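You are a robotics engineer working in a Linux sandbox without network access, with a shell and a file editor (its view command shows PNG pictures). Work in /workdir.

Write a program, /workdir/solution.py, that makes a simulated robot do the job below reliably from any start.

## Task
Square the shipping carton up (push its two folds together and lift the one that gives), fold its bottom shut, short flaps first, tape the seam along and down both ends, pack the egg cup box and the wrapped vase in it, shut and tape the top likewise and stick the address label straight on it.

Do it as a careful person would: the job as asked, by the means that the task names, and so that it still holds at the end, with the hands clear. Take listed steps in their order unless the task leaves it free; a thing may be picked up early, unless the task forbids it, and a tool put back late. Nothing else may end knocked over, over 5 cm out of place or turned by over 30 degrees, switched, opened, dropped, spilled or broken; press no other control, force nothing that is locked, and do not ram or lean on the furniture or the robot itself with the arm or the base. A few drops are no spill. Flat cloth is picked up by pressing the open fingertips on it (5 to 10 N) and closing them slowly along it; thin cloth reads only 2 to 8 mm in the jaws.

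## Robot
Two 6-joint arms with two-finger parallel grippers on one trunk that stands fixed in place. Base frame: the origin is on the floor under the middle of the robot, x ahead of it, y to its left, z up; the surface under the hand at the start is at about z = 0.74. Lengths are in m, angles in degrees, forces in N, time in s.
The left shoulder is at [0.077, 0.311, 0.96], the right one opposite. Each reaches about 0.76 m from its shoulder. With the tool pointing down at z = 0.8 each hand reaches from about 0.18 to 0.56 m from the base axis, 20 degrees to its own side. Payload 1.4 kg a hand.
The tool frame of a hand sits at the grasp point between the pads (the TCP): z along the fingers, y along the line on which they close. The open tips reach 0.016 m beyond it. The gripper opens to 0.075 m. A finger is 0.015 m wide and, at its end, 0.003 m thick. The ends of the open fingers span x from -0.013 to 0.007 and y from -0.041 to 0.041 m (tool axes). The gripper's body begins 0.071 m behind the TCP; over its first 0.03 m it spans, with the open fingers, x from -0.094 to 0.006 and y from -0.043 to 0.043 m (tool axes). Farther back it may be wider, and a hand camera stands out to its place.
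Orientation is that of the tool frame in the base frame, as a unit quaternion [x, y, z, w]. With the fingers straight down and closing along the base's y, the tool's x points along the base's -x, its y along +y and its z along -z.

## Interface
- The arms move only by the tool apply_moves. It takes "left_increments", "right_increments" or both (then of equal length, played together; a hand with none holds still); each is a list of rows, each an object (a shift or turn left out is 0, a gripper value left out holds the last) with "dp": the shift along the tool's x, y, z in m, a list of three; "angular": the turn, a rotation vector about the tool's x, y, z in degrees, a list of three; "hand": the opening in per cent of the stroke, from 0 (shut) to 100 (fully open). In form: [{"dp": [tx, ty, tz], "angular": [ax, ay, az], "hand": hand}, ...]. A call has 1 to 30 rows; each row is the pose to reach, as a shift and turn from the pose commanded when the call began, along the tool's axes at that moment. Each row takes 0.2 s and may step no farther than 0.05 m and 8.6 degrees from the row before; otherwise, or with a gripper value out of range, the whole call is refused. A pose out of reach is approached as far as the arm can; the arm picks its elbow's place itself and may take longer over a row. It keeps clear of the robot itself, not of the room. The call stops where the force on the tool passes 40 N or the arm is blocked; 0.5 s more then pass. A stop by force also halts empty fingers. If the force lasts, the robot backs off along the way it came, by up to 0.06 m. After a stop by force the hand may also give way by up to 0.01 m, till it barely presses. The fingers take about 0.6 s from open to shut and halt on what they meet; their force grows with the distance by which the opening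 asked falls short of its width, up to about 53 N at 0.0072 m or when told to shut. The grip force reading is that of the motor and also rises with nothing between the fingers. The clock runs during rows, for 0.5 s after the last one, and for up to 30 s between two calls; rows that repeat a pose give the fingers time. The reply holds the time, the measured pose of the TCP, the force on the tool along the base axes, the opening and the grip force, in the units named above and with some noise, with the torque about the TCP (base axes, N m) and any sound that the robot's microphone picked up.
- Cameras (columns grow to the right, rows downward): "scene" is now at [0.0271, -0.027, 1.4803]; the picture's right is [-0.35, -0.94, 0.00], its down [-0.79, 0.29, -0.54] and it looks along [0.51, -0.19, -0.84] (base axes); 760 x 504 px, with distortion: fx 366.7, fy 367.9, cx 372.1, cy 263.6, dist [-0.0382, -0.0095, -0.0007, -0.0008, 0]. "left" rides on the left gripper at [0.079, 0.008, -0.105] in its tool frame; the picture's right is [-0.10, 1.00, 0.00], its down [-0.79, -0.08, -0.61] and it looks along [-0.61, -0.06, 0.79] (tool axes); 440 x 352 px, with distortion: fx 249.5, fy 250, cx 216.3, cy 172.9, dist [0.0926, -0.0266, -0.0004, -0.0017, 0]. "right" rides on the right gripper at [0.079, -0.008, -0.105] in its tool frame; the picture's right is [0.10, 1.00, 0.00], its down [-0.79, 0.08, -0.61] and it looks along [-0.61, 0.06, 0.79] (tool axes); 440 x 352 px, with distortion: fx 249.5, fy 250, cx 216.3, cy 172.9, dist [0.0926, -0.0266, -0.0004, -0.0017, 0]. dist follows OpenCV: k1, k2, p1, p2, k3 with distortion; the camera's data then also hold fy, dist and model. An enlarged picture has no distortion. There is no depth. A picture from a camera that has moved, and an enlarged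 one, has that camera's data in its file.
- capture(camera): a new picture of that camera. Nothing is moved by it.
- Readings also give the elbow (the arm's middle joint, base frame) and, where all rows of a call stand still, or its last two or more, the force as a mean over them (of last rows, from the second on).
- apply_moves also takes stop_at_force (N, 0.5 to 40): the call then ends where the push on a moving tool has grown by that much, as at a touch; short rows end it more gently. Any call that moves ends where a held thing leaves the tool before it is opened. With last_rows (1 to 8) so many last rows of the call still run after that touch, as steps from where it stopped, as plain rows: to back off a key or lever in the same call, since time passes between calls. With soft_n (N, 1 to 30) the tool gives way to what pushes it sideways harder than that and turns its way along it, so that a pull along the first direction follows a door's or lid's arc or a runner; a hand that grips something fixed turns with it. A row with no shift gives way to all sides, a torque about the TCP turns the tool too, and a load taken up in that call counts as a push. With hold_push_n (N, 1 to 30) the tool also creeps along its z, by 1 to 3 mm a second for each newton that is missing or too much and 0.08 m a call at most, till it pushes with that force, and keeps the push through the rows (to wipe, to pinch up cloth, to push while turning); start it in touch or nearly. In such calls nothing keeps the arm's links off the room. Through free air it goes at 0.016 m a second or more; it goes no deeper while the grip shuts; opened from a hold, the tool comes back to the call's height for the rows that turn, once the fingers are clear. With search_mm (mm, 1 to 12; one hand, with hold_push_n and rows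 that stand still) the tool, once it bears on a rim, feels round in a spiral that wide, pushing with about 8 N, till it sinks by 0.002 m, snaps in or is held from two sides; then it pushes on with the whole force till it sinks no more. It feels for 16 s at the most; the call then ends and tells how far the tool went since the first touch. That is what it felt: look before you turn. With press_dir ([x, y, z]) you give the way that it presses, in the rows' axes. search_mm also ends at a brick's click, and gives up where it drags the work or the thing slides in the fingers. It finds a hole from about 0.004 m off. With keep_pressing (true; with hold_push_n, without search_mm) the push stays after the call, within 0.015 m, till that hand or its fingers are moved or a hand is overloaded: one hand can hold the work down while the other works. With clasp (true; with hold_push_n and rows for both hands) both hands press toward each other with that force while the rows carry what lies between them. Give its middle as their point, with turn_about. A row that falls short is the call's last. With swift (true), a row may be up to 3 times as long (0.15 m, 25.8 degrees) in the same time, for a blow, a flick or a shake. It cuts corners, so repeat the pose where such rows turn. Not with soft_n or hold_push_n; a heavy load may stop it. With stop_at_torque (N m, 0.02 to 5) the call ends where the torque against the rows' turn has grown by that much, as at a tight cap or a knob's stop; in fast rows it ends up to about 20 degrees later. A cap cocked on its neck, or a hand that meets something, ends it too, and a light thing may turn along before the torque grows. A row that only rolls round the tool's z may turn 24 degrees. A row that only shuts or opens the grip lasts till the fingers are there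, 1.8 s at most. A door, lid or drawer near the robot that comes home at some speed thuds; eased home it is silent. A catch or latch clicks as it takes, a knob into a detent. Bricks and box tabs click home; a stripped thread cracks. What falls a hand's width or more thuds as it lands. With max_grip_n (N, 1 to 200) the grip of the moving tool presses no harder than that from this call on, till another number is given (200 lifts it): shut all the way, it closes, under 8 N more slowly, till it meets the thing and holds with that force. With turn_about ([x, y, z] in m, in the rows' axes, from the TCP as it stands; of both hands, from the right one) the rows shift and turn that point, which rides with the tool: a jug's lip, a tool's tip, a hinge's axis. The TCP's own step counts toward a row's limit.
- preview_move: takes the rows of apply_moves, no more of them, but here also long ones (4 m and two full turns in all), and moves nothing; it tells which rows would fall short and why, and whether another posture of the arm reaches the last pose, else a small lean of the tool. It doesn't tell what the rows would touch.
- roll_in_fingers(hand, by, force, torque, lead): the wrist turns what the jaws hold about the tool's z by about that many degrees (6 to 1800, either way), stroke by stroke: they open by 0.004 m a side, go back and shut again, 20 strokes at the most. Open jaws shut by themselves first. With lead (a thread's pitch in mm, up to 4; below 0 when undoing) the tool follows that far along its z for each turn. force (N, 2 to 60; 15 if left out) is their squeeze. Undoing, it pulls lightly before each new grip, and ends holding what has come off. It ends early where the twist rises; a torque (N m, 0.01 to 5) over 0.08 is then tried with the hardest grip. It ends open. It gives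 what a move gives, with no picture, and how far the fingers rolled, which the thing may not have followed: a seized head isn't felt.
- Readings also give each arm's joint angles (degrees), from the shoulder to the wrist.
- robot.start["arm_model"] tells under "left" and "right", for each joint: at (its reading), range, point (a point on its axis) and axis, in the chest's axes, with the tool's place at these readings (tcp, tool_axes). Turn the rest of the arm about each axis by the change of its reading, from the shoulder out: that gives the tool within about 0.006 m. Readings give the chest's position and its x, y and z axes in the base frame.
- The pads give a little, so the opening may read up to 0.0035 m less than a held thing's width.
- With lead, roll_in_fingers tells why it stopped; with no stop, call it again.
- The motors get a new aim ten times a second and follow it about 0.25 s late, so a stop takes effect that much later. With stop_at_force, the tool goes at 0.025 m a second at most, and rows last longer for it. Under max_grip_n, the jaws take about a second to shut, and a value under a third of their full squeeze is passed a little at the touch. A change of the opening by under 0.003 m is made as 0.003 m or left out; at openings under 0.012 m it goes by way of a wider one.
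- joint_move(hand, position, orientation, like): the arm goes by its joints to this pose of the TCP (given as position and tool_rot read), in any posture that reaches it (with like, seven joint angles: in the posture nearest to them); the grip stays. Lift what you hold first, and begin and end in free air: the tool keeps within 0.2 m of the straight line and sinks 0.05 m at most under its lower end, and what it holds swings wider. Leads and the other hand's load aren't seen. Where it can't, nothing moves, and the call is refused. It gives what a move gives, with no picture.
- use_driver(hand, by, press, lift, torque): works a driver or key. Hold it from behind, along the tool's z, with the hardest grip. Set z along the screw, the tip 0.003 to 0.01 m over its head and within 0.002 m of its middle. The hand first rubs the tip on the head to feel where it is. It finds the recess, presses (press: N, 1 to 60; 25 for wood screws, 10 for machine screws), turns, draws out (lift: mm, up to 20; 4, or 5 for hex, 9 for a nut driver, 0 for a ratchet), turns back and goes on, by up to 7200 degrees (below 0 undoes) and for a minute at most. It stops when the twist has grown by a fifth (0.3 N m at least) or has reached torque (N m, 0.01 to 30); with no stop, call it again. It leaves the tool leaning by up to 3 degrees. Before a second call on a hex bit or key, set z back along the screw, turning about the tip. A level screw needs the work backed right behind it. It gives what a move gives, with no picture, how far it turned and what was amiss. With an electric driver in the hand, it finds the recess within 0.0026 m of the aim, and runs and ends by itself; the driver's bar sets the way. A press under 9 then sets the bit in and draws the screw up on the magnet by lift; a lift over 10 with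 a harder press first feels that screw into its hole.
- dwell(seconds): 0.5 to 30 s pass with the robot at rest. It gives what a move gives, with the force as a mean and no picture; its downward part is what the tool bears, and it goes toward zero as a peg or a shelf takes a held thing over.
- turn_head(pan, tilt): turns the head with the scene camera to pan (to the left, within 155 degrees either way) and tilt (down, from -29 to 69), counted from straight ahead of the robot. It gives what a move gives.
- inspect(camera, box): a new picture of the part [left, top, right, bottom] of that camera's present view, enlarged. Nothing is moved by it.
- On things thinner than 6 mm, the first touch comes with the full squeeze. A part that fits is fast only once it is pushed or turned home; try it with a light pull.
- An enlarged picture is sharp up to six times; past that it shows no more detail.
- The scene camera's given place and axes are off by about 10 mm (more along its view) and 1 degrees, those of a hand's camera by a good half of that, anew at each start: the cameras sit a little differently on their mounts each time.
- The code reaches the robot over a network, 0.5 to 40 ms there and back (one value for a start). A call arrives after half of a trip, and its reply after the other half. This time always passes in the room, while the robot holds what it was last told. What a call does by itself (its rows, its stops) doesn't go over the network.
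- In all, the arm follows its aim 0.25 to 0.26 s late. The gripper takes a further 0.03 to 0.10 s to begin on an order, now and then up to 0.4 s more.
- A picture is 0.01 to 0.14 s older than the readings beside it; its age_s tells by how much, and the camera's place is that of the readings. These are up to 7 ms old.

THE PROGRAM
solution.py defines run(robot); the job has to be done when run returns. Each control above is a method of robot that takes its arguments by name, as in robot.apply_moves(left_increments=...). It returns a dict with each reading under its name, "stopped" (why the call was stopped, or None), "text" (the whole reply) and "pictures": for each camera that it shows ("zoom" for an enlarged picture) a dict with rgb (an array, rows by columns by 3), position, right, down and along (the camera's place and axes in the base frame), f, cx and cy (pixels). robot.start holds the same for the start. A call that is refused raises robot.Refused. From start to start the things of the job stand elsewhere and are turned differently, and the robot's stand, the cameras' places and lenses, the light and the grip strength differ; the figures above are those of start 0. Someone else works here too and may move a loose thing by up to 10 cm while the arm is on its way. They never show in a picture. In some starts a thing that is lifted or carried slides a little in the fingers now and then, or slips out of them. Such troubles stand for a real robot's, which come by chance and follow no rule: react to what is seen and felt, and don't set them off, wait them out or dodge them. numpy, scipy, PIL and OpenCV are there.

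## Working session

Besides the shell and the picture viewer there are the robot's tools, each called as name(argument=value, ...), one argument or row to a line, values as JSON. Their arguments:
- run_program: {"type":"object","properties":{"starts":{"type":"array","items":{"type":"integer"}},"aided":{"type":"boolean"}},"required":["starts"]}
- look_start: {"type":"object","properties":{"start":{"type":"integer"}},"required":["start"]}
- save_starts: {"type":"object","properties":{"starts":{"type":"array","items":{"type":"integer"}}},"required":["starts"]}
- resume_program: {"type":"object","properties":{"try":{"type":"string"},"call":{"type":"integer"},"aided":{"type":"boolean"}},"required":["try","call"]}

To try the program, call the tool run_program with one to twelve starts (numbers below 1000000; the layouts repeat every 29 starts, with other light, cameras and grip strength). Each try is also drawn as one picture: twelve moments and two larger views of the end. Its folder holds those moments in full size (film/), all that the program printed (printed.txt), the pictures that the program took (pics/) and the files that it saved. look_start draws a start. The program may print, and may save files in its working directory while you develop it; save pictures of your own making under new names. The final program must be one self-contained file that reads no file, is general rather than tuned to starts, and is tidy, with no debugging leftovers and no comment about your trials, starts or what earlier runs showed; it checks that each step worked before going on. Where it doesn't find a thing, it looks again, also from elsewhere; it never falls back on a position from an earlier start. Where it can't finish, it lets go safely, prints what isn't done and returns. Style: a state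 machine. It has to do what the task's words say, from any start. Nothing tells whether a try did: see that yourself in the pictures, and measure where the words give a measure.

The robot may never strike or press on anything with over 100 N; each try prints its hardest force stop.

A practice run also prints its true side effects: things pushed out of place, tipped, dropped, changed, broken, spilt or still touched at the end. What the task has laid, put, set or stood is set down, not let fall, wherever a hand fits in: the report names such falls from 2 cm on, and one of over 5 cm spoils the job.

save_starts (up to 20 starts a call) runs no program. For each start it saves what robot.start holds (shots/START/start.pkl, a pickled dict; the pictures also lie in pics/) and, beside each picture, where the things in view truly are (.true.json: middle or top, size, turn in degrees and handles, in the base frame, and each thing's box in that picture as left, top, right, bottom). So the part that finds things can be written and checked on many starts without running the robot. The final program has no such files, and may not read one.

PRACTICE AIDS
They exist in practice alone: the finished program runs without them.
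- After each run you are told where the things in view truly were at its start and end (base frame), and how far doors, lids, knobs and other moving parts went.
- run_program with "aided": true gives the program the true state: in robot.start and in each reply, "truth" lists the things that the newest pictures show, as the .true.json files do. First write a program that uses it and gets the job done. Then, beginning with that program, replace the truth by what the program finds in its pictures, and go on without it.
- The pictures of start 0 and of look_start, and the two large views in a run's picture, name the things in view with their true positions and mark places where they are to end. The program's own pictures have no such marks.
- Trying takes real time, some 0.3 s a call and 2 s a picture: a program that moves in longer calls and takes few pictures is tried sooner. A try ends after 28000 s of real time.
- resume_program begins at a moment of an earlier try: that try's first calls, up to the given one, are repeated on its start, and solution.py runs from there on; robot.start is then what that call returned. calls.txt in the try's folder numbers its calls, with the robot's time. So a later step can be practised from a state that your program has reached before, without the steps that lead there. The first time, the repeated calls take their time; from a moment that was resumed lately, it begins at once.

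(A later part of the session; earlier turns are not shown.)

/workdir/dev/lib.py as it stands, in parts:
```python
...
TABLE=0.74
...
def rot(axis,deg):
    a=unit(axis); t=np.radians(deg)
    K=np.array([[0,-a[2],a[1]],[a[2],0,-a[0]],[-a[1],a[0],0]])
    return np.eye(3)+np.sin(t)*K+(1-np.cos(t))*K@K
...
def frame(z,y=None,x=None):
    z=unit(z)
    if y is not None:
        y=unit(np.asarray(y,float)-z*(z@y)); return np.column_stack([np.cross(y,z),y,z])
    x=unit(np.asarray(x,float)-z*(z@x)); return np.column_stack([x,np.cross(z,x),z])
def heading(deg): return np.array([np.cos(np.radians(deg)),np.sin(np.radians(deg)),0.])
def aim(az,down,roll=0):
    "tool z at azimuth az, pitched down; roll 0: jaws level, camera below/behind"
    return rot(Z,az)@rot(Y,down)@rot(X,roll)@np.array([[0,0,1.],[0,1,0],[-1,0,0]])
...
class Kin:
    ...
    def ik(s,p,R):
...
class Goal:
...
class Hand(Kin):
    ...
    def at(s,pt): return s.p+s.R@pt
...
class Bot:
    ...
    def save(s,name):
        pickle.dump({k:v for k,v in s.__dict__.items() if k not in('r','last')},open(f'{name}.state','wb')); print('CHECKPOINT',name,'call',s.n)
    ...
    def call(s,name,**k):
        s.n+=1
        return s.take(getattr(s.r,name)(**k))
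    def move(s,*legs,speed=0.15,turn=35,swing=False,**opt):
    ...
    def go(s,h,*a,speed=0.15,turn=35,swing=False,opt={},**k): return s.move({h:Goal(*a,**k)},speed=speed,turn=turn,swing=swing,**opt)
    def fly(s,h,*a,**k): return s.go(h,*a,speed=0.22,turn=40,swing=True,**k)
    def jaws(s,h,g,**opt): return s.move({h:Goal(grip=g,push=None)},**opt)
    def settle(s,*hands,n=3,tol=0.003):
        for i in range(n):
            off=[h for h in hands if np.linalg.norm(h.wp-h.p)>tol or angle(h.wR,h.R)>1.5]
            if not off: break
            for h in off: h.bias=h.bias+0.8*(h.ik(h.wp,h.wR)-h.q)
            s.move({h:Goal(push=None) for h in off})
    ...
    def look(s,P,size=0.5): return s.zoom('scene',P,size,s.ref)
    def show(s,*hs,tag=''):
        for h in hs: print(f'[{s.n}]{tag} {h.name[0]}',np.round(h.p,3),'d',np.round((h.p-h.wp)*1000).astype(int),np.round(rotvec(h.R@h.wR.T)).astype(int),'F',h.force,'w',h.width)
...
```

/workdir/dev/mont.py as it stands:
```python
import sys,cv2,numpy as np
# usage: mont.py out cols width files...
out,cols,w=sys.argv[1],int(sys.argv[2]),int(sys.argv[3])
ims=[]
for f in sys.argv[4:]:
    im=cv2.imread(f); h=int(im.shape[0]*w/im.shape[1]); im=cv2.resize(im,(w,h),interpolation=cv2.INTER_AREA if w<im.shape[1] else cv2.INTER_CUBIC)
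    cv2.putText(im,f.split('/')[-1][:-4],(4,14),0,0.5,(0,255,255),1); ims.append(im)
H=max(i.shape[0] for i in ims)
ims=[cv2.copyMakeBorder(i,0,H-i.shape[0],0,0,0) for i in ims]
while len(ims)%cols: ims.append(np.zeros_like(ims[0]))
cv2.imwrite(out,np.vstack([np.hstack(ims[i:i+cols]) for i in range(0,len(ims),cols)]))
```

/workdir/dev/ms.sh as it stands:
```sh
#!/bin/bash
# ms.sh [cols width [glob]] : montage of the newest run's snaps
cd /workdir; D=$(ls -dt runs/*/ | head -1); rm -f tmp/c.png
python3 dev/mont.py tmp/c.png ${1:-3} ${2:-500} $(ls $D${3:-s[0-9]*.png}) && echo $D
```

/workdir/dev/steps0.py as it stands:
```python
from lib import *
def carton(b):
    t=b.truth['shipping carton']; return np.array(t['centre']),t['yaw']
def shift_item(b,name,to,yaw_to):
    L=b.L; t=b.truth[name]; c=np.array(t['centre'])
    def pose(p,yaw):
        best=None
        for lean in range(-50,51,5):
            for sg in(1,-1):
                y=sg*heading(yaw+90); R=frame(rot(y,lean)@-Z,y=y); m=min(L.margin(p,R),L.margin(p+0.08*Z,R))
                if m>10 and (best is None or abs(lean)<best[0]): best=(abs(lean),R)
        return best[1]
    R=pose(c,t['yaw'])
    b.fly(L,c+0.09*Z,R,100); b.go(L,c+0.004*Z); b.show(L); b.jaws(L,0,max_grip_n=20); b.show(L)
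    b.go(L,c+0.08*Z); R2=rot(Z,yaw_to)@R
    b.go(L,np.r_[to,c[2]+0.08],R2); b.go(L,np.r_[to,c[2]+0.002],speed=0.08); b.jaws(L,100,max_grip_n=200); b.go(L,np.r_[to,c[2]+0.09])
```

resume_program(
  try="011_start0",
  call=23,
  aided=true,
)

```text
start 0: the program ran to its end; ended at 72 s after 16 calls; force stops 1, the hardest at 40 N; side effects: none; picture: runs/019_start0/film.png
truly, at the start (base frame, m): shipping carton middle [0.418, -0.008, 0.742], turned -100.0 degrees; egg cup box middle [0.435, 0.176, 0.763], turned -57.0 degrees; shipping carton inside top [0.372, 0.001, 0.813], turned -100.0 degrees; wrapped vase middle [0.605, 0.137, 0.762], turned 7.0 degrees; address label middle [0.317, -0.351, 0.815], turned -76.0 degrees; shipping carton back bottom flap middle [0.305, -0.129, 0.751], turned to 0.0 degrees (shut 90.0, open 0.0); shipping carton back wall middle [0.393, -0.146, 0.751], turned to 178.0 degrees (shut 90.0, open 0.0); shipping carton front bottom flap middle [0.331, 0.008, 0.742], turned to 0.0 degrees (shut 90.0, open 0.0); shipping carton left bottom flap middle [0.34, 0.037, 0.748], turned to 0.0 degrees (shut 90.0, open 0.0); shipping carton back top flap middle [0.48, -0.162, 0.751], turned to 0.0 degrees (shut 90.0, open 0.0); label feeder middle [0.342, -0.344, 0.777], turned -76.0 degrees; shipping carton left wall middle [0.424, 0.022, 0.748], turned to 2.0 degrees (shut 90.0, open 0.0); shipping carton front top flap middle [0.506, -0.024, 0.742], turned to 0.0 degrees (shut 90.0, open 0.0); shipping carton left top flap middle [0.507, 0.006, 0.748], turned to 0.0 degrees (shut 90.0, open 0.0); red tape gun middle [0.593, -0.413, 0.769], turned 114.0 degrees
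truly, at the end (base frame, m): shipping carton middle [0.414, 0.15, 0.742], turned -93.0 degrees; egg cup box middle [0.501, 0.297, 0.763], turned -46.0 degrees; shipping carton inside top [0.367, 0.152, 0.813], turned -93.0 degrees; wrapped vase middle [0.514, 0.459, 0.762], turned 31.0 degrees; address label middle [0.317, -0.351, 0.815], turned -76.0 degrees; shipping carton left wall middle [0.416, 0.18, 0.748], turned to 2.0 degrees (shut 90.0, open 0.0); shipping carton left bottom flap middle [0.331, 0.184, 0.748], turned to 0.0 degrees (shut 90.0, open 0.0); shipping carton back wall middle [0.407, 0.01, 0.751], turned to 178.0 degrees (shut 90.0, open 0.0); shipping carton left top flap middle [0.501, 0.176, 0.748], turned to -0.1 degrees (shut 90.0, open 0.0); shipping carton front bottom flap middle [0.325, 0.154, 0.742], turned to 0.1 degrees (shut 90.0, open 0.0); shipping carton back bottom flap middle [0.319, 0.014, 0.751], turned to 0.0 degrees (shut 90.0, open 0.0); shipping carton front top flap middle [0.503, 0.146, 0.742], turned to 0.1 degrees (shut 90.0, open 0.0); shipping carton back top flap middle [0.496, 0.006, 0.751], turned to 0.0 degrees (shut 90.0, open 0.0); label feeder middle [0.342, -0.344, 0.777], turned -76.0 degrees; leaflet middle [0.8, 0.016, 0.873], turned -88.0 degrees; red tape gun middle [0.593, -0.413, 0.769], turned 114.0 degrees
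truly, parts that move: shipping carton back bottom flap turns from 90 (shut) to 0 (open) degrees: 0 at the start, 0 to 0 on the way, 0 at the end; shipping carton back wall turns from 90 (shut) to 0 (open) degrees: 178 at the start, 178 to 178 on the way, 178 at the end; shipping carton front bottom flap turns from 90 (shut) to 0 (open) degrees: 0 at the start, 0 to 0.1 on the way, 0.1 at the end; shipping carton left bottom flap turns from 90 (shut) to 0 (open) degrees: 0 at the start, 0 to 0 on the way, 0 at the end; shipping carton back top flap turns from 90 (shut) to 0 (open) degrees: 0 at the start, 0 to 0 on the way, 0 at the end; shipping carton left wall turns from 90 (shut) to 0 (open) degrees: 2 at the start, 2 to 2 on the way, 2 at the end; shipping carton front top flap turns from 90 (shut) to 0 (open) degrees: 0 at the start, 0 to 0.1 on the way, 0.1 at the end; shipping carton left top flap turns from 90 (shut) to 0 (open) degrees: 0 at the start, -0.1 to 0 on the way, -0.1 at the end
STOP stopped in row 9 (right hand): the force on the tool passed its limit at 40 N (the readings are from after the stop); the commanded pose is now the measured one
9 2.0 -0.18242841705256868; 
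20 2.0 [-0.3  0.5 -0.9] [-0.0001  0.0425  0.0625] [0.414 0.15  0.742]
35 2.0 [-0.3  0.5 -1.2] [0.0016 0.0476 0.0875] [0.414 0.15  0.742]
CHECKPOINT a35 call 30
50 2.0 [ 0.2 -0.5 -0.4] [0.0011 0.063  0.1082] [0.414 0.15  0.742]
65 2.0 [-1.  -0.8 -0.8] [0.0028 0.0924 0.13  ] [0.414 0.15  0.742]
80 2.0 [-1.6 -1.4 -0.1] [0.0028 0.1272 0.1452] [0.414 0.15  0.742]
92 2.0 [-2.  -1.6 -0.3] [0.0043 0.157  0.1485] [0.414 0.15  0.742]
CHECKPOINT a90 call 36
2.0
2.0
```

```bash
cd /workdir; bash dev/ms.sh 4 380
```

```text
runs/019_start0/
```

View /workdir/tmp/c.png

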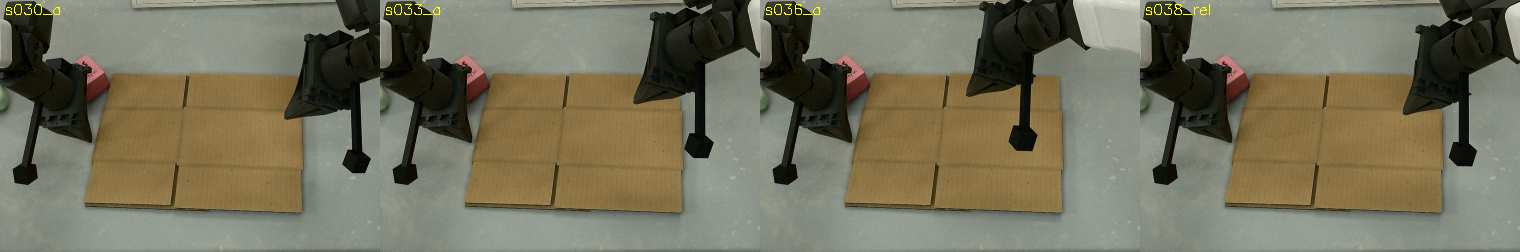

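```bash
cd /workdir
cat > dev/exp.py <<'E'
from lib import *
from steps0 import *
def run(robot):
    b=Bot(robot,'/workdir/runs/011_start0/dragged.state'); L,R=b.L,b.R
    th=lambda:b.truth['shipping carton left wall']['now']
    for lL,lR,up in((15,30,0.003),(15,15,0),(15,35,0.004),(19,30,0.002),(12,30,0.003)):
        b.look([0.42,0.1,0.75],0.7)
        c,yaw=carton(b); ex=heading(yaw); c[2]=TABLE; c1=c+0.07*ex+0.05*Z; ey=heading(yaw+90)
        A=c-0.103*ex; C=c+0.243*ex
        ML=rot(ey,-lL)@aim(yaw+90,80,0); MR=rot(ey,lR)@aim(yaw+90,76,0)
        b.move({L:Goal(A-0.015*ex+0.03*Z,ML,at=TIP),R:Goal(C+0.015*ex+0.03*Z,MR,at=TIP)},swing=True)
        b.move({L:Goal(A-0.012*ex+0.002*Z,at=TIP),R:Goal(C+0.012*ex+0.002*Z,at=TIP)},{L:Goal(at=TIP,push=-2*Z),R:Goal(at=TIP,push=-2*Z)},speed=0.04)
        C=R.at(TIP); z0=C[2]
        b.go(R,C+up*Z,at=TIP); b.settle(R,tol=0.001); print('hover',R.at(TIP)-C)
        b.move({L:Goal(A+0.024*ex,at=TIP,push=-2*Z+3*ex)},speed=0.04)
        A=L.at(TIP); C=R.at(TIP); f=7; B=C-0.143*ex; B[2]=z0
        b.move({L:Goal(A,at=TIP,push=-14*Z+0.7*f*ex),R:Goal(C,at=TIP,push=-f*ex-1*Z)},{R:Goal(C+0.025*Z,at=TIP,push=-f*ex)},speed=0.04)
        b.hzoom('C','right',R.at(TIP)-0.02*ey,0.07); b.look(c1,0.7)
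        for f in range(9,27,2):
            ok=b.move({L:Goal(at=TIP,push=-14*Z+0.7*f*ex),R:Goal(at=TIP,push=-f*ex+0.03*f*Z)},speed=0.04)
            print('%.0f:%.1f'%(R.force@ex,th()),end='; ')
            if th()>6 or np.linalg.norm(R.force)<3: break
        if th()>6: break
        b.move({L:Goal(at=TIP,push=-10*Z+2*ex),R:Goal(at=TIP,push=-3*ex)},{L:Goal(at=TIP,push=-2*Z),R:Goal(C+0.004*Z,at=TIP)},{L:Goal(A-0.015*ex+0.03*Z,at=TIP),R:Goal(C+0.02*ex+0.03*Z,at=TIP)},speed=0.06)
    else: return
    def arc(a,f,r=0.14):
        d=np.cos(np.radians(a))*ex+np.sin(np.radians(a))*Z
        b.move({L:Goal(at=TIP,push=-10*Z+0.5*f*ex),R:Goal(B+r*d,at=TIP,push=-f*ex)},speed=0.05)
        print(a,th(),R.force,R.at(TIP)-C,carton(b)[0])
    print()
    arc(20,8); arc(35,5); b.snap('a',c1,0.6); b.save('a35')
    arc(50,3);arc(65,2); b.snap('a',c1,0.6); arc(80,2); arc(92,2);  b.snap('a',c1,0.6); b.save('a90')
    b.go(R,B+0.06*ex+0.12*Z,at=TIP,speed=0.03); b.snap('rel',c1,0.6); print(th())
    b.call('dwell',seconds=10); print(th())
E
python3 dev/dry.py | tail -3
```

```text
dry ok
```

resume_program(
  try="011_start0",
  call=23,
  aided=true,
)

```text
start 0: the program ran to its end; ended at 111 s after 77 calls; force stops 0; side effects: none; picture: runs/020_start0/film.png
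truly, at the start (base frame, m): shipping carton middle [0.418, -0.008, 0.742], turned -100.0 degrees; egg cup box middle [0.435, 0.176, 0.763], turned -57.0 degrees; shipping carton inside top [0.372, 0.001, 0.813], turned -100.0 degrees; wrapped vase middle [0.605, 0.137, 0.762], turned 7.0 degrees; address label middle [0.317, -0.351, 0.815], turned -76.0 degrees; shipping carton back bottom flap middle [0.305, -0.129, 0.751], turned to 0.0 degrees (shut 90.0, open 0.0); shipping carton back wall middle [0.393, -0.146, 0.751], turned to 178.0 degrees (shut 90.0, open 0.0); shipping carton front bottom flap middle [0.331, 0.008, 0.742], turned to 0.0 degrees (shut 90.0, open 0.0); shipping carton left bottom flap middle [0.34, 0.037, 0.748], turned to 0.0 degrees (shut 90.0, open 0.0); shipping carton back top flap middle [0.48, -0.162, 0.751], turned to 0.0 degrees (shut 90.0, open 0.0); label feeder middle [0.342, -0.344, 0.777], turned -76.0 degrees; shipping carton left wall middle [0.424, 0.022, 0.748], turned to 2.0 degrees (shut 90.0, open 0.0); shipping carton front top flap middle [0.506, -0.024, 0.742], turned to 0.0 degrees (shut 90.0, open 0.0); shipping carton left top flap middle [0.507, 0.006, 0.748], turned to 0.0 degrees (shut 90.0, open 0.0); red tape gun middle [0.593, -0.413, 0.769], turned 114.0 degrees
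truly, at the end (base frame, m): shipping carton middle [0.413, 0.13, 0.742], turned -93.0 degrees; egg cup box middle [0.501, 0.296, 0.763], turned -46.0 degrees; shipping carton inside top [0.366, 0.132, 0.813], turned -93.0 degrees; wrapped vase middle [0.514, 0.459, 0.762], turned 31.0 degrees; address label middle [0.317, -0.351, 0.815], turned -76.0 degrees; shipping carton left wall middle [0.415, 0.16, 0.748], turned to 2.0 degrees (shut 90.0, open 0.0); shipping carton right wall middle [0.404, -0.04, 0.744], turned to 2.0 degrees (shut 90.0, open 0.0); shipping carton left bottom flap middle [0.33, 0.165, 0.748], turned to 0.0 degrees (shut 90.0, open 0.0); shipping carton left top flap middle [0.499, 0.155, 0.748], turned to -0.1 degrees (shut 90.0, open 0.0); shipping carton right bottom flap middle [0.319, -0.035, 0.744], turned to -0.0 degrees (shut 90.0, open 0.0); shipping carton back wall middle [0.406, -0.01, 0.751], turned to 178.0 degrees (shut 90.0, open 0.0); shipping carton front bottom flap middle [0.324, 0.135, 0.742], turned to 0.1 degrees (shut 90.0, open 0.0); shipping carton front top flap middle [0.502, 0.125, 0.742], turned to 0.1 degrees (shut 90.0, open 0.0); shipping carton back bottom flap middle [0.317, -0.005, 0.751], turned to 0.0 degrees (shut 90.0, open 0.0); shipping carton back top flap middle [0.494, -0.015, 0.751], turned to 0.0 degrees (shut 90.0, open 0.0); label feeder middle [0.342, -0.344, 0.777], turned -76.0 degrees
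truly, parts that move: shipping carton back bottom flap turns from 90 (shut) to 0 (open) degrees: 0 at the start, 0 to 0 on the way, 0 at the end; shipping carton back wall turns from 90 (shut) to 0 (open) degrees: 178 at the start, 178 to 178 on the way, 178 at the end; shipping carton front bottom flap turns from 90 (shut) to 0 (open) degrees: 0 at the start, 0 to 0.1 on the way, 0.1 at the end; shipping carton left bottom flap turns from 90 (shut) to 0 (open) degrees: 0 at the start, 0 to 0 on the way, 0 at the end; shipping carton back top flap turns from 90 (shut) to 0 (open) degrees: 0 at the start, 0 to 0 on the way, 0 at the end; shipping carton left wall turns from 90 (shut) to 0 (open) degrees: 2 at the start, 2 to 2 on the way, 2 at the end; shipping carton front top flap turns from 90 (shut) to 0 (open) degrees: 0 at the start, 0 to 0.1 on the way, 0.1 at the end; shipping carton left top flap turns from 90 (shut) to 0 (open) degrees: 0 at the start, -0.1 to 0 on the way, -0.1 at the end
hover [-0.0049 -0.0019  0.0006]
6:2.0; 10:2.0; 11:2.0; 14:2.0; 16:2.0; 17:2.0; 19:2.0; 20:2.0; 23:2.0; hover [-0.0021  0.0006  0.0003]
-1:2.0; hover [-0.0001 -0.0004  0.0047]
-1:2.0; hover [-0.0029  0.0004  0.0015]
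-0:2.0; hover [-0.0019 -0.0002  0.0032]
0:2.0;
```

```bash
cd /workdir; bash dev/ms.sh 4 380
```

```text
runs/020_start0/
```

View /workdir/tmp/c.png

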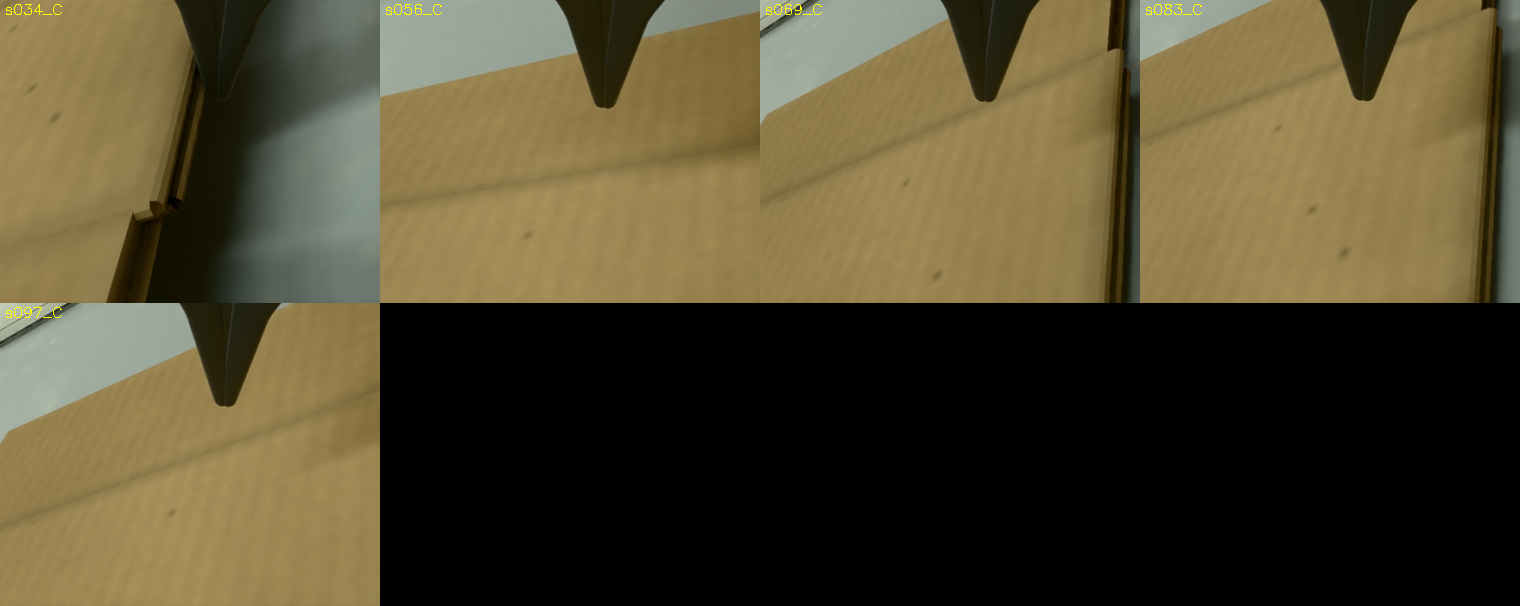

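```bash
cd /workdir; cat > dev/exp.py <<'E'
from lib import *
from steps0 import *
def run(robot):
    b=Bot(robot,'/workdir/runs/011_start0/dragged.state'); L,R=b.L,b.R
    th=lambda:b.truth['shipping carton left wall']['now']
    for lL,lR in((12,8),(15,15),(15,30),(18,12),(15,15),(15,28),(12,15),(15,33)):
        b.look([0.42,0.1,0.75],0.7)
        c,yaw=carton(b); ex=heading(yaw); c[2]=TABLE; c1=c+0.07*ex+0.05*Z; ey=heading(yaw+90)
        A=c-0.103*ex; C=c+0.243*ex
        ML=rot(ey,-lL)@aim(yaw+90,80,0); MR=rot(ey,lR)@aim(yaw+90,72,0)
        b.move({L:Goal(A-0.015*ex+0.03*Z,ML,at=TIP),R:Goal(C+0.025*ex+0.03*Z,MR,at=TIP)},swing=True)
        b.move({L:Goal(A-0.012*ex+0.002*Z,at=TIP),R:Goal(C+0.02*ex+0.002*Z,at=TIP)},{L:Goal(at=TIP,push=-3*Z),R:Goal(at=TIP,push=-3*Z)},
          {L:Goal(A+0.014*ex,at=TIP,push=-3*Z+5*ex),R:Goal(C+0.004*ex,at=TIP,push=-3*Z-3*ex)},speed=0.04)
        A=L.at(TIP); C=R.at(TIP); f=7; B=C-0.143*ex
        b.move({L:Goal(A,at=TIP,push=-14*Z+0.7*f*ex),R:Goal(C,at=TIP,push=-f*ex-3*Z)},{R:Goal(C+0.016*Z,at=TIP,push=-f*ex)},speed=0.04)
        for f in (10,14,18,22):
            ok=b.move({L:Goal(at=TIP,push=-14*Z+0.7*f*ex),R:Goal(at=TIP,push=-f*ex+0.03*f*Z)},speed=0.04)
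            if ok: b.call('dwell',seconds=0.6)
            print('%.0f:%.1f'%(R.force@ex,th()),end='; ')
            if th()>3.5 or np.linalg.norm(R.force)<3: break
        if th()>3.5 and ok: break
        b.move({L:Goal(at=TIP,push=-10*Z+2*ex),R:Goal(at=TIP,push=-3*ex)},{L:Goal(at=TIP,push=-2*Z),R:Goal(C+0.004*Z,at=TIP)},{L:Goal(A-0.015*ex+0.03*Z,at=TIP),R:Goal(C+0.02*ex+0.03*Z,at=TIP)},speed=0.06)
    else: return
    def arc(a,f,r=0.14):
        d=np.cos(np.radians(a))*ex+np.sin(np.radians(a))*Z
        b.move({L:Goal(at=TIP,push=-12*Z+0.5*f*ex),R:Goal(B+r*d,at=TIP,push=-f*ex)},speed=0.05)
        print(a,th(),R.force,R.at(TIP)-C,carton(b)[0])
    print(); b.mem.update(B=B,C=C,ex=ex,c1=c1); b.save('pop')
    arc(12,13); arc(20,10); arc(35,6); b.snap('a',c1,0.6); b.save('a35')
    arc(50,4);arc(65,3); b.snap('a',c1,0.6); arc(80,2); arc(92,2);  b.snap('a',c1,0.6); b.save('a90')
    b.go(R,B+0.06*ex+0.12*Z,at=TIP,speed=0.03); b.snap('rel',c1,0.6); print(th())
    b.call('dwell',seconds=10); print(th())
E
python3 dev/dry.py | tail -3
```

```text
dry ok
```

resume_program(
  try="011_start0",
  call=23,
  aided=true,
)

```text
start 0: the program ran to its end; ended at 113 s after 53 calls; force stops 0; side effects: pot carton right is still touched; pot carton back is still touched; picture: runs/021_start0/film.png
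truly, at the start (base frame, m): shipping carton middle [0.418, -0.008, 0.742], turned -100.0 degrees; egg cup box middle [0.435, 0.176, 0.763], turned -57.0 degrees; shipping carton inside top [0.372, 0.001, 0.813], turned -100.0 degrees; wrapped vase middle [0.605, 0.137, 0.762], turned 7.0 degrees; address label middle [0.317, -0.351, 0.815], turned -76.0 degrees; shipping carton back bottom flap middle [0.305, -0.129, 0.751], turned to 0.0 degrees (shut 90.0, open 0.0); shipping carton back wall middle [0.393, -0.146, 0.751], turned to 178.0 degrees (shut 90.0, open 0.0); shipping carton front bottom flap middle [0.331, 0.008, 0.742], turned to 0.0 degrees (shut 90.0, open 0.0); shipping carton left bottom flap middle [0.34, 0.037, 0.748], turned to 0.0 degrees (shut 90.0, open 0.0); shipping carton back top flap middle [0.48, -0.162, 0.751], turned to 0.0 degrees (shut 90.0, open 0.0); label feeder middle [0.342, -0.344, 0.777], turned -76.0 degrees; shipping carton left wall middle [0.424, 0.022, 0.748], turned to 2.0 degrees (shut 90.0, open 0.0); shipping carton front top flap middle [0.506, -0.024, 0.742], turned to 0.0 degrees (shut 90.0, open 0.0); shipping carton left top flap middle [0.507, 0.006, 0.748], turned to 0.0 degrees (shut 90.0, open 0.0); red tape gun middle [0.593, -0.413, 0.769], turned 114.0 degrees
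truly, at the end (base frame, m): shipping carton middle [0.419, 0.152, 0.742], turned -100.0 degrees; egg cup box middle [0.504, 0.31, 0.763], turned -35.0 degrees; shipping carton inside top [0.372, 0.16, 0.813], turned -100.0 degrees; wrapped vase middle [0.514, 0.459, 0.762], turned 31.0 degrees; address label middle [0.317, -0.351, 0.815], turned -76.0 degrees; shipping carton left wall middle [0.434, 0.242, 0.813], turned to 80.7 degrees (shut 90.0, open 0.0); shipping carton right wall middle [0.399, 0.041, 0.812], turned to 80.7 degrees (shut 90.0, open 0.0); shipping carton left bottom flap middle [0.35, 0.256, 0.813], turned to 0.0 degrees (shut 90.0, open 0.0); shipping carton back wall middle [0.415, 0.13, 0.884], turned to 99.3 degrees (shut 90.0, open 0.0); shipping carton right bottom flap middle [0.316, 0.055, 0.812], turned to -0.0 degrees (shut 90.0, open 0.0); shipping carton left top flap middle [0.518, 0.227, 0.813], turned to 0.0 degrees (shut 90.0, open 0.0); shipping carton right top flap middle [0.483, 0.026, 0.812], turned to -0.0 degrees (shut 90.0, open 0.0); shipping carton back bottom flap middle [0.327, 0.145, 0.884], turned to 0.0 degrees (shut 90.0, open 0.0); shipping carton back top flap middle [0.502, 0.115, 0.884], turned to 0.0 degrees (shut 90.0, open 0.0); shipping carton front bottom flap middle [0.331, 0.167, 0.742], turned to 0.1 degrees (shut 90.0, open 0.0); shipping carton front top flap middle [0.506, 0.137, 0.742], turned to 0.4 degrees (shut 90.0, open 0.0)
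truly, parts that move: shipping carton back bottom flap turns from 90 (shut) to 0 (open) degrees: 0 at the start, 0 to 0 on the way, 0 at the end; shipping carton back wall turns from 90 (shut) to 0 (open) degrees: 178 at the start, 83.7 to 178 on the way, 99.3 at the end; shipping carton front bottom flap turns from 90 (shut) to 0 (open) degrees: 0 at the start, 0 to 0.1 on the way, 0.1 at the end; shipping carton left bottom flap turns from 90 (shut) to 0 (open) degrees: 0 at the start, 0 to 0 on the way, 0 at the end; shipping carton back top flap turns from 90 (shut) to 0 (open) degrees: 0 at the start, 0 to 0 on the way, 0 at the end; shipping carton left wall turns from 90 (shut) to 0 (open) degrees: 2 at the start, 2 to 96.3 on the way, 80.7 at the end; shipping carton front top flap turns from 90 (shut) to 0 (open) degrees: 0 at the start, 0 to 0.4 on the way, 0.4 at the end; shipping carton left top flap turns from 90 (shut) to 0 (open) degrees: 0 at the start, -0.1 to 0 on the way, 0 at the end
-0:2.0; 9:2.0; 13:2.0; 18:2.0; STOP stopped in row 1 (right hand): the arm was blocked (hand on something outside); the commanded pose is now the measured one
1:2.0; 10:2.0; 16:2.0; 20:2.0; 23:2.0; 11:2.0; 14:6.8; 
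CHECKPOINT pop call 63
12 11.9 [ -1.7 -14.9  -0.3] [-0.0024  0.0079  0.0261] [0.425 0.174 0.742]
20 14.2 [ -2.5 -11.4  -0.3] [-0.0016  0.0094  0.0451] [0.425 0.174 0.746]
35 14.2 [-1.4 -9.8  0.2] [-0.001   0.0133  0.0747] [0.425 0.174 0.755]
CHECKPOINT a35 call 67
50 14.2 [ -2.8 -11.6   1.9] [0.0004 0.0201 0.1028] [0.425 0.175 0.763]
65 64.6 [-2.8 -4.5  0.4] [0.0079 0.0819 0.1391] [0.424 0.171 0.749]
80 80.1 [-2.5 -4.6  0.9] [0.0166 0.1175 0.151 ] [0.424 0.171 0.749]
92 96.1 [-2.9 -8.3  1.1] [0.0147 0.1334 0.1515] [0.424 0.171 0.749]
CHECKPOINT a90 call 73
81.7
80.7
```

```bash
cd /workdir; bash dev/ms.sh 4 380
```

```text
runs/021_start0/
```

View /workdir/tmp/c.png

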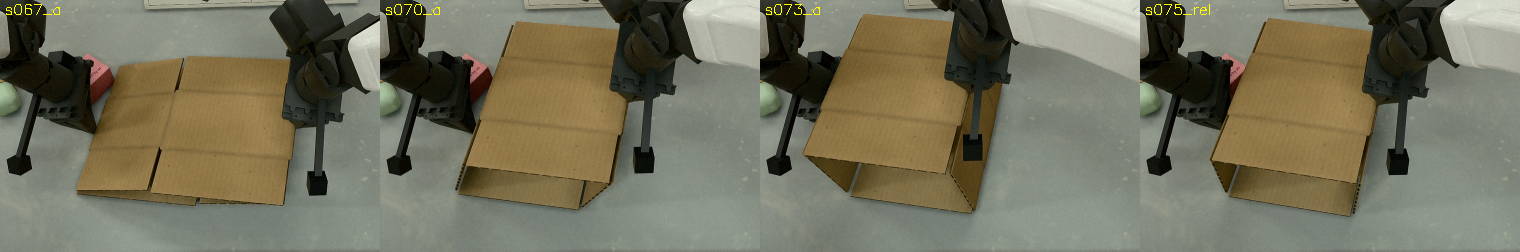

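```bash
cd /workdir
cat > dev/exp.py <<'E'
from lib import *
from steps0 import *
def run(robot):
    b=Bot(robot,'/workdir/runs/021_start0/a90.state'); L,R=b.L,b.R
    th=lambda:b.truth['shipping carton left wall']['now']
    B,C,ex,c1=[b.mem[k] for k in('B','C','ex','c1')]; A=L.at(TIP); ey=np.cross(Z,ex)
    b.move({L:Goal(at=TIP,push=-2*Z),R:Goal(B+0.06*ex+0.13*Z,at=TIP)},{L:Goal(A-0.05*ex+0.12*Z,at=TIP),R:Goal(B+0.12*ex+0.13*Z,at=TIP)},speed=0.05)
    b.snap('rel',c1,0.6); print('rel',th()); b.call('dwell',seconds=20); print(th()); b.save('free')
    for p,M in(([0.55,-0.15,TABLE],aim(20,30,0)),([0.55,-0.15,TABLE],aim(20,30,90)),([0.5,-0.15,TABLE],aim(20,45,0))):
        p=np.array(p)
        b.go(R,p+0.12*Z,M,at=TIP,swing=True); b.go(R,p+0.02*Z,at=TIP); b.go(R,p+0.003*Z,at=TIP,push=-2*Z,speed=0.03)
        for f in range(4,37,2):
            lag=R.cp-R.p; F=R.force; dq=R.ik(R.cp,R.cR)-R.q
            if not b.go(R,at=TIP,push=-f*Z): break
        print('f',f,'last ok',np.round(lag*1000),F,np.round(dq))
        b.go(R,p+0.003*Z,at=TIP); b.go(R,p+0.12*Z,at=TIP)
E
python3 dev/dry.py | tail -3
```

```text
dry ok
```

resume_program(
  try="021_start0",
  call=73,
  aided=true,
)

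```text
start 0: the program ran to its end; ended at 168 s after 45 calls; force stops 0; side effects: none; picture: runs/022_start0/film.png
truly, at the start (base frame, m): shipping carton middle [0.418, -0.008, 0.742], turned -100.0 degrees; egg cup box middle [0.435, 0.176, 0.763], turned -57.0 degrees; shipping carton inside top [0.372, 0.001, 0.813], turned -100.0 degrees; wrapped vase middle [0.605, 0.137, 0.762], turned 7.0 degrees; address label middle [0.317, -0.351, 0.815], turned -76.0 degrees; shipping carton back bottom flap middle [0.305, -0.129, 0.751], turned to 0.0 degrees (shut 90.0, open 0.0); shipping carton back wall middle [0.393, -0.146, 0.751], turned to 178.0 degrees (shut 90.0, open 0.0); shipping carton front bottom flap middle [0.331, 0.008, 0.742], turned to 0.0 degrees (shut 90.0, open 0.0); shipping carton left bottom flap middle [0.34, 0.037, 0.748], turned to 0.0 degrees (shut 90.0, open 0.0); shipping carton back top flap middle [0.48, -0.162, 0.751], turned to 0.0 degrees (shut 90.0, open 0.0); label feeder middle [0.342, -0.344, 0.777], turned -76.0 degrees; shipping carton left wall middle [0.424, 0.022, 0.748], turned to 2.0 degrees (shut 90.0, open 0.0); shipping carton front top flap middle [0.506, -0.024, 0.742], turned to 0.0 degrees (shut 90.0, open 0.0); shipping carton left top flap middle [0.507, 0.006, 0.748], turned to 0.0 degrees (shut 90.0, open 0.0); red tape gun middle [0.593, -0.413, 0.769], turned 114.0 degrees
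truly, at the end (base frame, m): shipping carton middle [0.421, 0.17, 0.742], turned -100.0 degrees; egg cup box middle [0.504, 0.31, 0.763], turned -35.0 degrees; shipping carton inside top [0.375, 0.178, 0.813], turned -100.0 degrees; wrapped vase middle [0.514, 0.459, 0.762], turned 31.0 degrees; address label middle [0.317, -0.351, 0.815], turned -76.0 degrees; shipping carton left wall middle [0.429, 0.218, 0.792], turned to 41.5 degrees (shut 90.0, open 0.0); shipping carton left bottom flap middle [0.346, 0.232, 0.792], turned to 0.0 degrees (shut 90.0, open 0.0); shipping carton left top flap middle [0.513, 0.203, 0.792], turned to 0.0 degrees (shut 90.0, open 0.0); shipping carton right top flap middle [0.479, 0.004, 0.789], turned to -0.0 degrees (shut 90.0, open 0.0); shipping carton back top flap middle [0.491, 0.051, 0.838], turned to 0.0 degrees (shut 90.0, open 0.0); shipping carton right wall middle [0.395, 0.018, 0.789], turned to 41.5 degrees (shut 90.0, open 0.0); shipping carton front bottom flap middle [0.334, 0.185, 0.742], turned to 0.1 degrees (shut 90.0, open 0.0); shipping carton front top flap middle [0.509, 0.154, 0.742], turned to 0.4 degrees (shut 90.0, open 0.0); shipping carton back wall middle [0.403, 0.066, 0.838], turned to 138.5 degrees (shut 90.0, open 0.0); label feeder middle [0.342, -0.344, 0.777], turned -76.0 degrees; shipping carton right bottom flap middle [0.311, 0.033, 0.789], turned to -0.0 degrees (shut 90.0, open 0.0)
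truly, parts that move: shipping carton back bottom flap turns from 90 (shut) to 0 (open) degrees: 0 at the start, 0 to 0 on the way, 0 at the end; shipping carton back wall turns from 90 (shut) to 0 (open) degrees: 178 at the start, 83.7 to 178 on the way, 138.5 at the end; shipping carton front bottom flap turns from 90 (shut) to 0 (open) degrees: 0 at the start, 0 to 0.1 on the way, 0.1 at the end; shipping carton left bottom flap turns from 90 (shut) to 0 (open) degrees: 0 at the start, 0 to 0 on the way, 0 at the end; shipping carton back top flap turns from 90 (shut) to 0 (open) degrees: 0 at the start, 0 to 0 on the way, 0 at the end; shipping carton left wall turns from 90 (shut) to 0 (open) degrees: 2 at the start, 2 to 96.3 on the way, 41.5 at the end; shipping carton front top flap turns from 90 (shut) to 0 (open) degrees: 0 at the start, 0 to 0.4 on the way, 0.4 at the end; shipping carton left top flap turns from 90 (shut) to 0 (open) degrees: 0 at the start, -0.1 to 0 on the way, 0 at the end
rel 41.5
41.5
CHECKPOINT free call 76
STOP stopped in row 1 (right hand): the arm was blocked (hand on something outside); the commanded pose is now the measured one
f 24 last ok [-136.  -45. -113.] [ 5.6  1.6 35.5] [-1.  9.  5. 15. -0. -1.]
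STOP stopped in row 1 (right hand): the arm was blocked (hand on something outside); the commanded pose is now the measured one
f 14 last ok [-49. -11. -65.] [-4.5 -1.5 14.2] [ 0.  4.  1. 10. -2. -1.]
STOP stopped in row 1 (right hand): the arm was blocked (hand on something outside); the commanded pose is now the measured one
f 22 last ok [-108.  -34.  -70.] [-4.2 -1.1 22.6] [ 0.  7.  3. 14.  1.  0.]
```

```bash
cd /workdir
ls runs/004_start0 runs/005_start0 runs/005_start0/pics runs/008_start0 runs/009_start0 runs/010_start0; cat runs/008_start0/solution.py | head -5; ls runs/004_start0/pics
```

```text
runs/004_start0:
calls.txt
film
film.png
pics
printed.txt
solution.py

runs/005_start0:
calls.txt
film
film.png
pics
printed.txt
solution.py

runs/005_start0/pics:
000_left.json
000_left.png
000_right.json
000_right.png
000_scene.json
000_scene.png
003_scene.json
003_scene.png
004_zoom.json
004_zoom.png
005_zoom.json
005_zoom.png
006_zoom.json
006_zoom.png
009_right.json
009_right.png
014_right.json
014_right.png
018_right.json
018_right.png

runs/008_start0:
calls.txt
film
film.png
gun.state
pics
printed.txt
s009_pre.png
s011_grip.png
s013_lift.png
s016_up.png
s017_r.png
solution.py

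runs/009_start0:
calls.txt
drawn.state
film
film.png
pics
printed.txt
s025_touch.png
s027_press.png
s029_draw1.png
s032_draw3.png
s034_lift.png
s036_r0.png
s038_r35.png
s040_r60.png
s042_away.png
solution.py

runs/010_start0:
calls.txt
film
film.png
pics
printed.txt
s028_press2.png
s030_draw1.png
s032_draw2.png
s034_lift.png
s036_r10.png
s037_r10.png
s039_away.png
s040_away.png
solution.py
import sys
sys.path.insert(0,'/workdir/dev')
def run(robot):
    import exp
    exp.run(robot)
000_left.json
000_left.png
000_right.json
000_right.png
000_scene.json
000_scene.png
004_scene.json
004_scene.png
005_zoom.json
005_zoom.png
006_zoom.json
006_zoom.png
007_zoom.json
007_zoom.png
008_zoom.json
008_zoom.png
009_zoom.json
009_zoom.png
010_zoom.json
010_zoom.png
011_zoom.json
011_zoom.png
012_zoom.json
012_zoom.png
```

```bash
cd /workdir; python3 dev/mont.py tmp/c.png 3 520 runs/005_start0/pics/00[456]_zoom.png runs/005_start0/pics/0{09,14,18}_right.png runs/008_start0/s017_r.png runs/010_start0/s028_press2.png runs/010_start0/s037_r10.png
```

```text
(no output)
```

View /workdir/tmp/c.png

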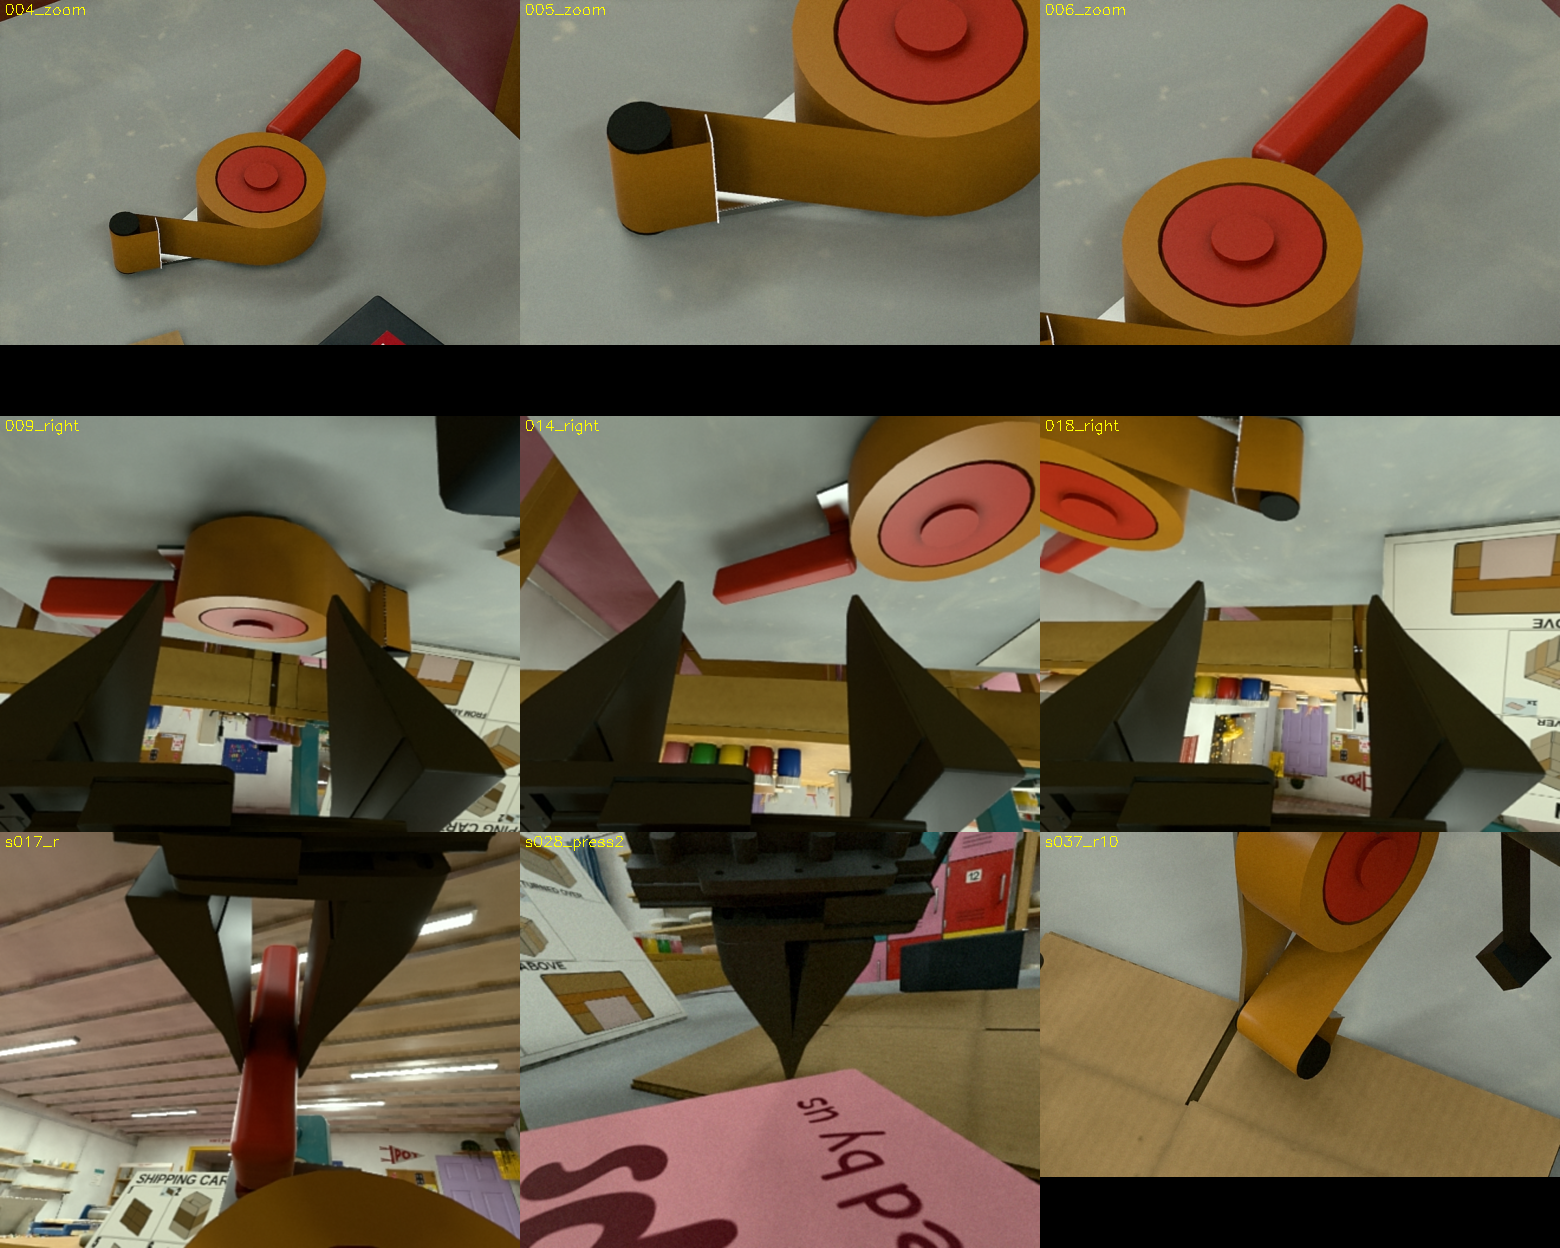

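```bash
cd /workdir; cat >> dev/steps0.py <<'E'
def gun_frame(b):
    t=b.truth['red tape gun']; u=-heading(t['yaw']); v=np.cross(Z,u)
    return np.array(t['centre'])-0.035*u-0.009*v,u,v
def fetch_gun(b,lean=42,at=0.1,deep=0.012):
    R=b.R; o,u,v=gun_frame(b)
    M=frame(-Z*np.cos(np.radians(lean))+v*np.sin(np.radians(lean)),x=-u); p=o+at*u+0.026*v+deep*M[:,2]
    b.mem['gun_home']=(p,M)
    b.fly(R,p-0.04*M[:,2]+0.08*Z,M,70); b.go(R,p-0.03*M[:,2]+0.02*Z); b.go(R,p,speed=0.05); b.show(R)
    b.jaws(R,0,max_grip_n=200); b.show(R)
    R.weight=3.7; R.com=np.array([at-0.015,0.02,-deep])
    b.go(R,p+0.14*Z-0.04*M[:,2],speed=0.08); b.show(R)
    b.mem['roller']=np.array([at+0.106,0.035,-deep])
def gun_pose(az,alpha):
    "tool axes with the gun plane upright, tool pointing along az, handle leaning toward travel"
    return aim(az,0,-alpha)
E
cat > dev/exp.py <<'E'
from lib import *
from steps0 import *
def run(robot):
    b=Bot(robot,'/workdir/runs/011_start0/dragged.state'); L,R=b.L,b.R
    c,yaw=carton(b)
    b.move({L:Goal(L.wp+0.06*Z),R:Goal(R.wp+0.15*Z)})
    fetch_gun(b)
    RO=b.mem['roller']; M=gun_pose(20,20); t=heading(110); p=np.array([0.44,-0.03,0.753+0.0125])
    b.fly(R,p+0.1*Z,M,at=RO); b.show(R); b.hsnap('held','right')
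    b.fly(L,[0.47,0.225,0.80],aim(-50,45,0),0,at=TIP); b.go(L,[0.47,0.225,0.751],at=TIP,speed=0.04); b.go(L,at=TIP,push=-10*Z)
    b.mem.update(p=p,t=t); b.snap('pre',p,0.4); b.save('gun')
    b.go(R,p+0.02*Z,at=RO); b.go(R,p,at=RO,speed=0.03); b.show(R); b.go(R,at=RO,push=-5*Z); b.show(R); b.snap('press',p,0.3)
    for i in(1,2,3):
        b.go(R,p+0.035*i*t,at=RO,push=-5*Z,speed=0.03); b.show(R); b.snap('roll',p+0.05*t,0.3)
    b.go(R,p+0.11*t+0.03*Z,at=RO,speed=0.03); b.show(R); b.snap('up',p+0.05*t,0.3)
E
python3 dev/dry.py | tail -8
```

```text
Traceback (most recent call last):
  File "/workdir/dev/dry.py", line 28, in <module>
    exp.run(Fake()); print('dry ok')
    ~~~~~~~^^^^^^^^
  File "/workdir/dev/exp.py", line 6, in run
    b.move({L:Goal(L.wp+0.06*Z),R:Goal(R.wp+0.15*Z)})
    ~~~~~~^^^^^^^^^^^^^^^^^^^^^^^^^^^^^^^^^^^^^^^^^^^
  File "/workdir/dev/lib.py", line 120, in move
    if q1 is None: raise RuntimeError('unreachable %s %s'%(h.name,p1))
                   ^^^^^^^^^^^^^^^^^^^^^^^^^^^^^^^^^^^^^^^^^^^^^^^^^^^
RuntimeError: unreachable right [ 0.4   -0.01   0.959]
```

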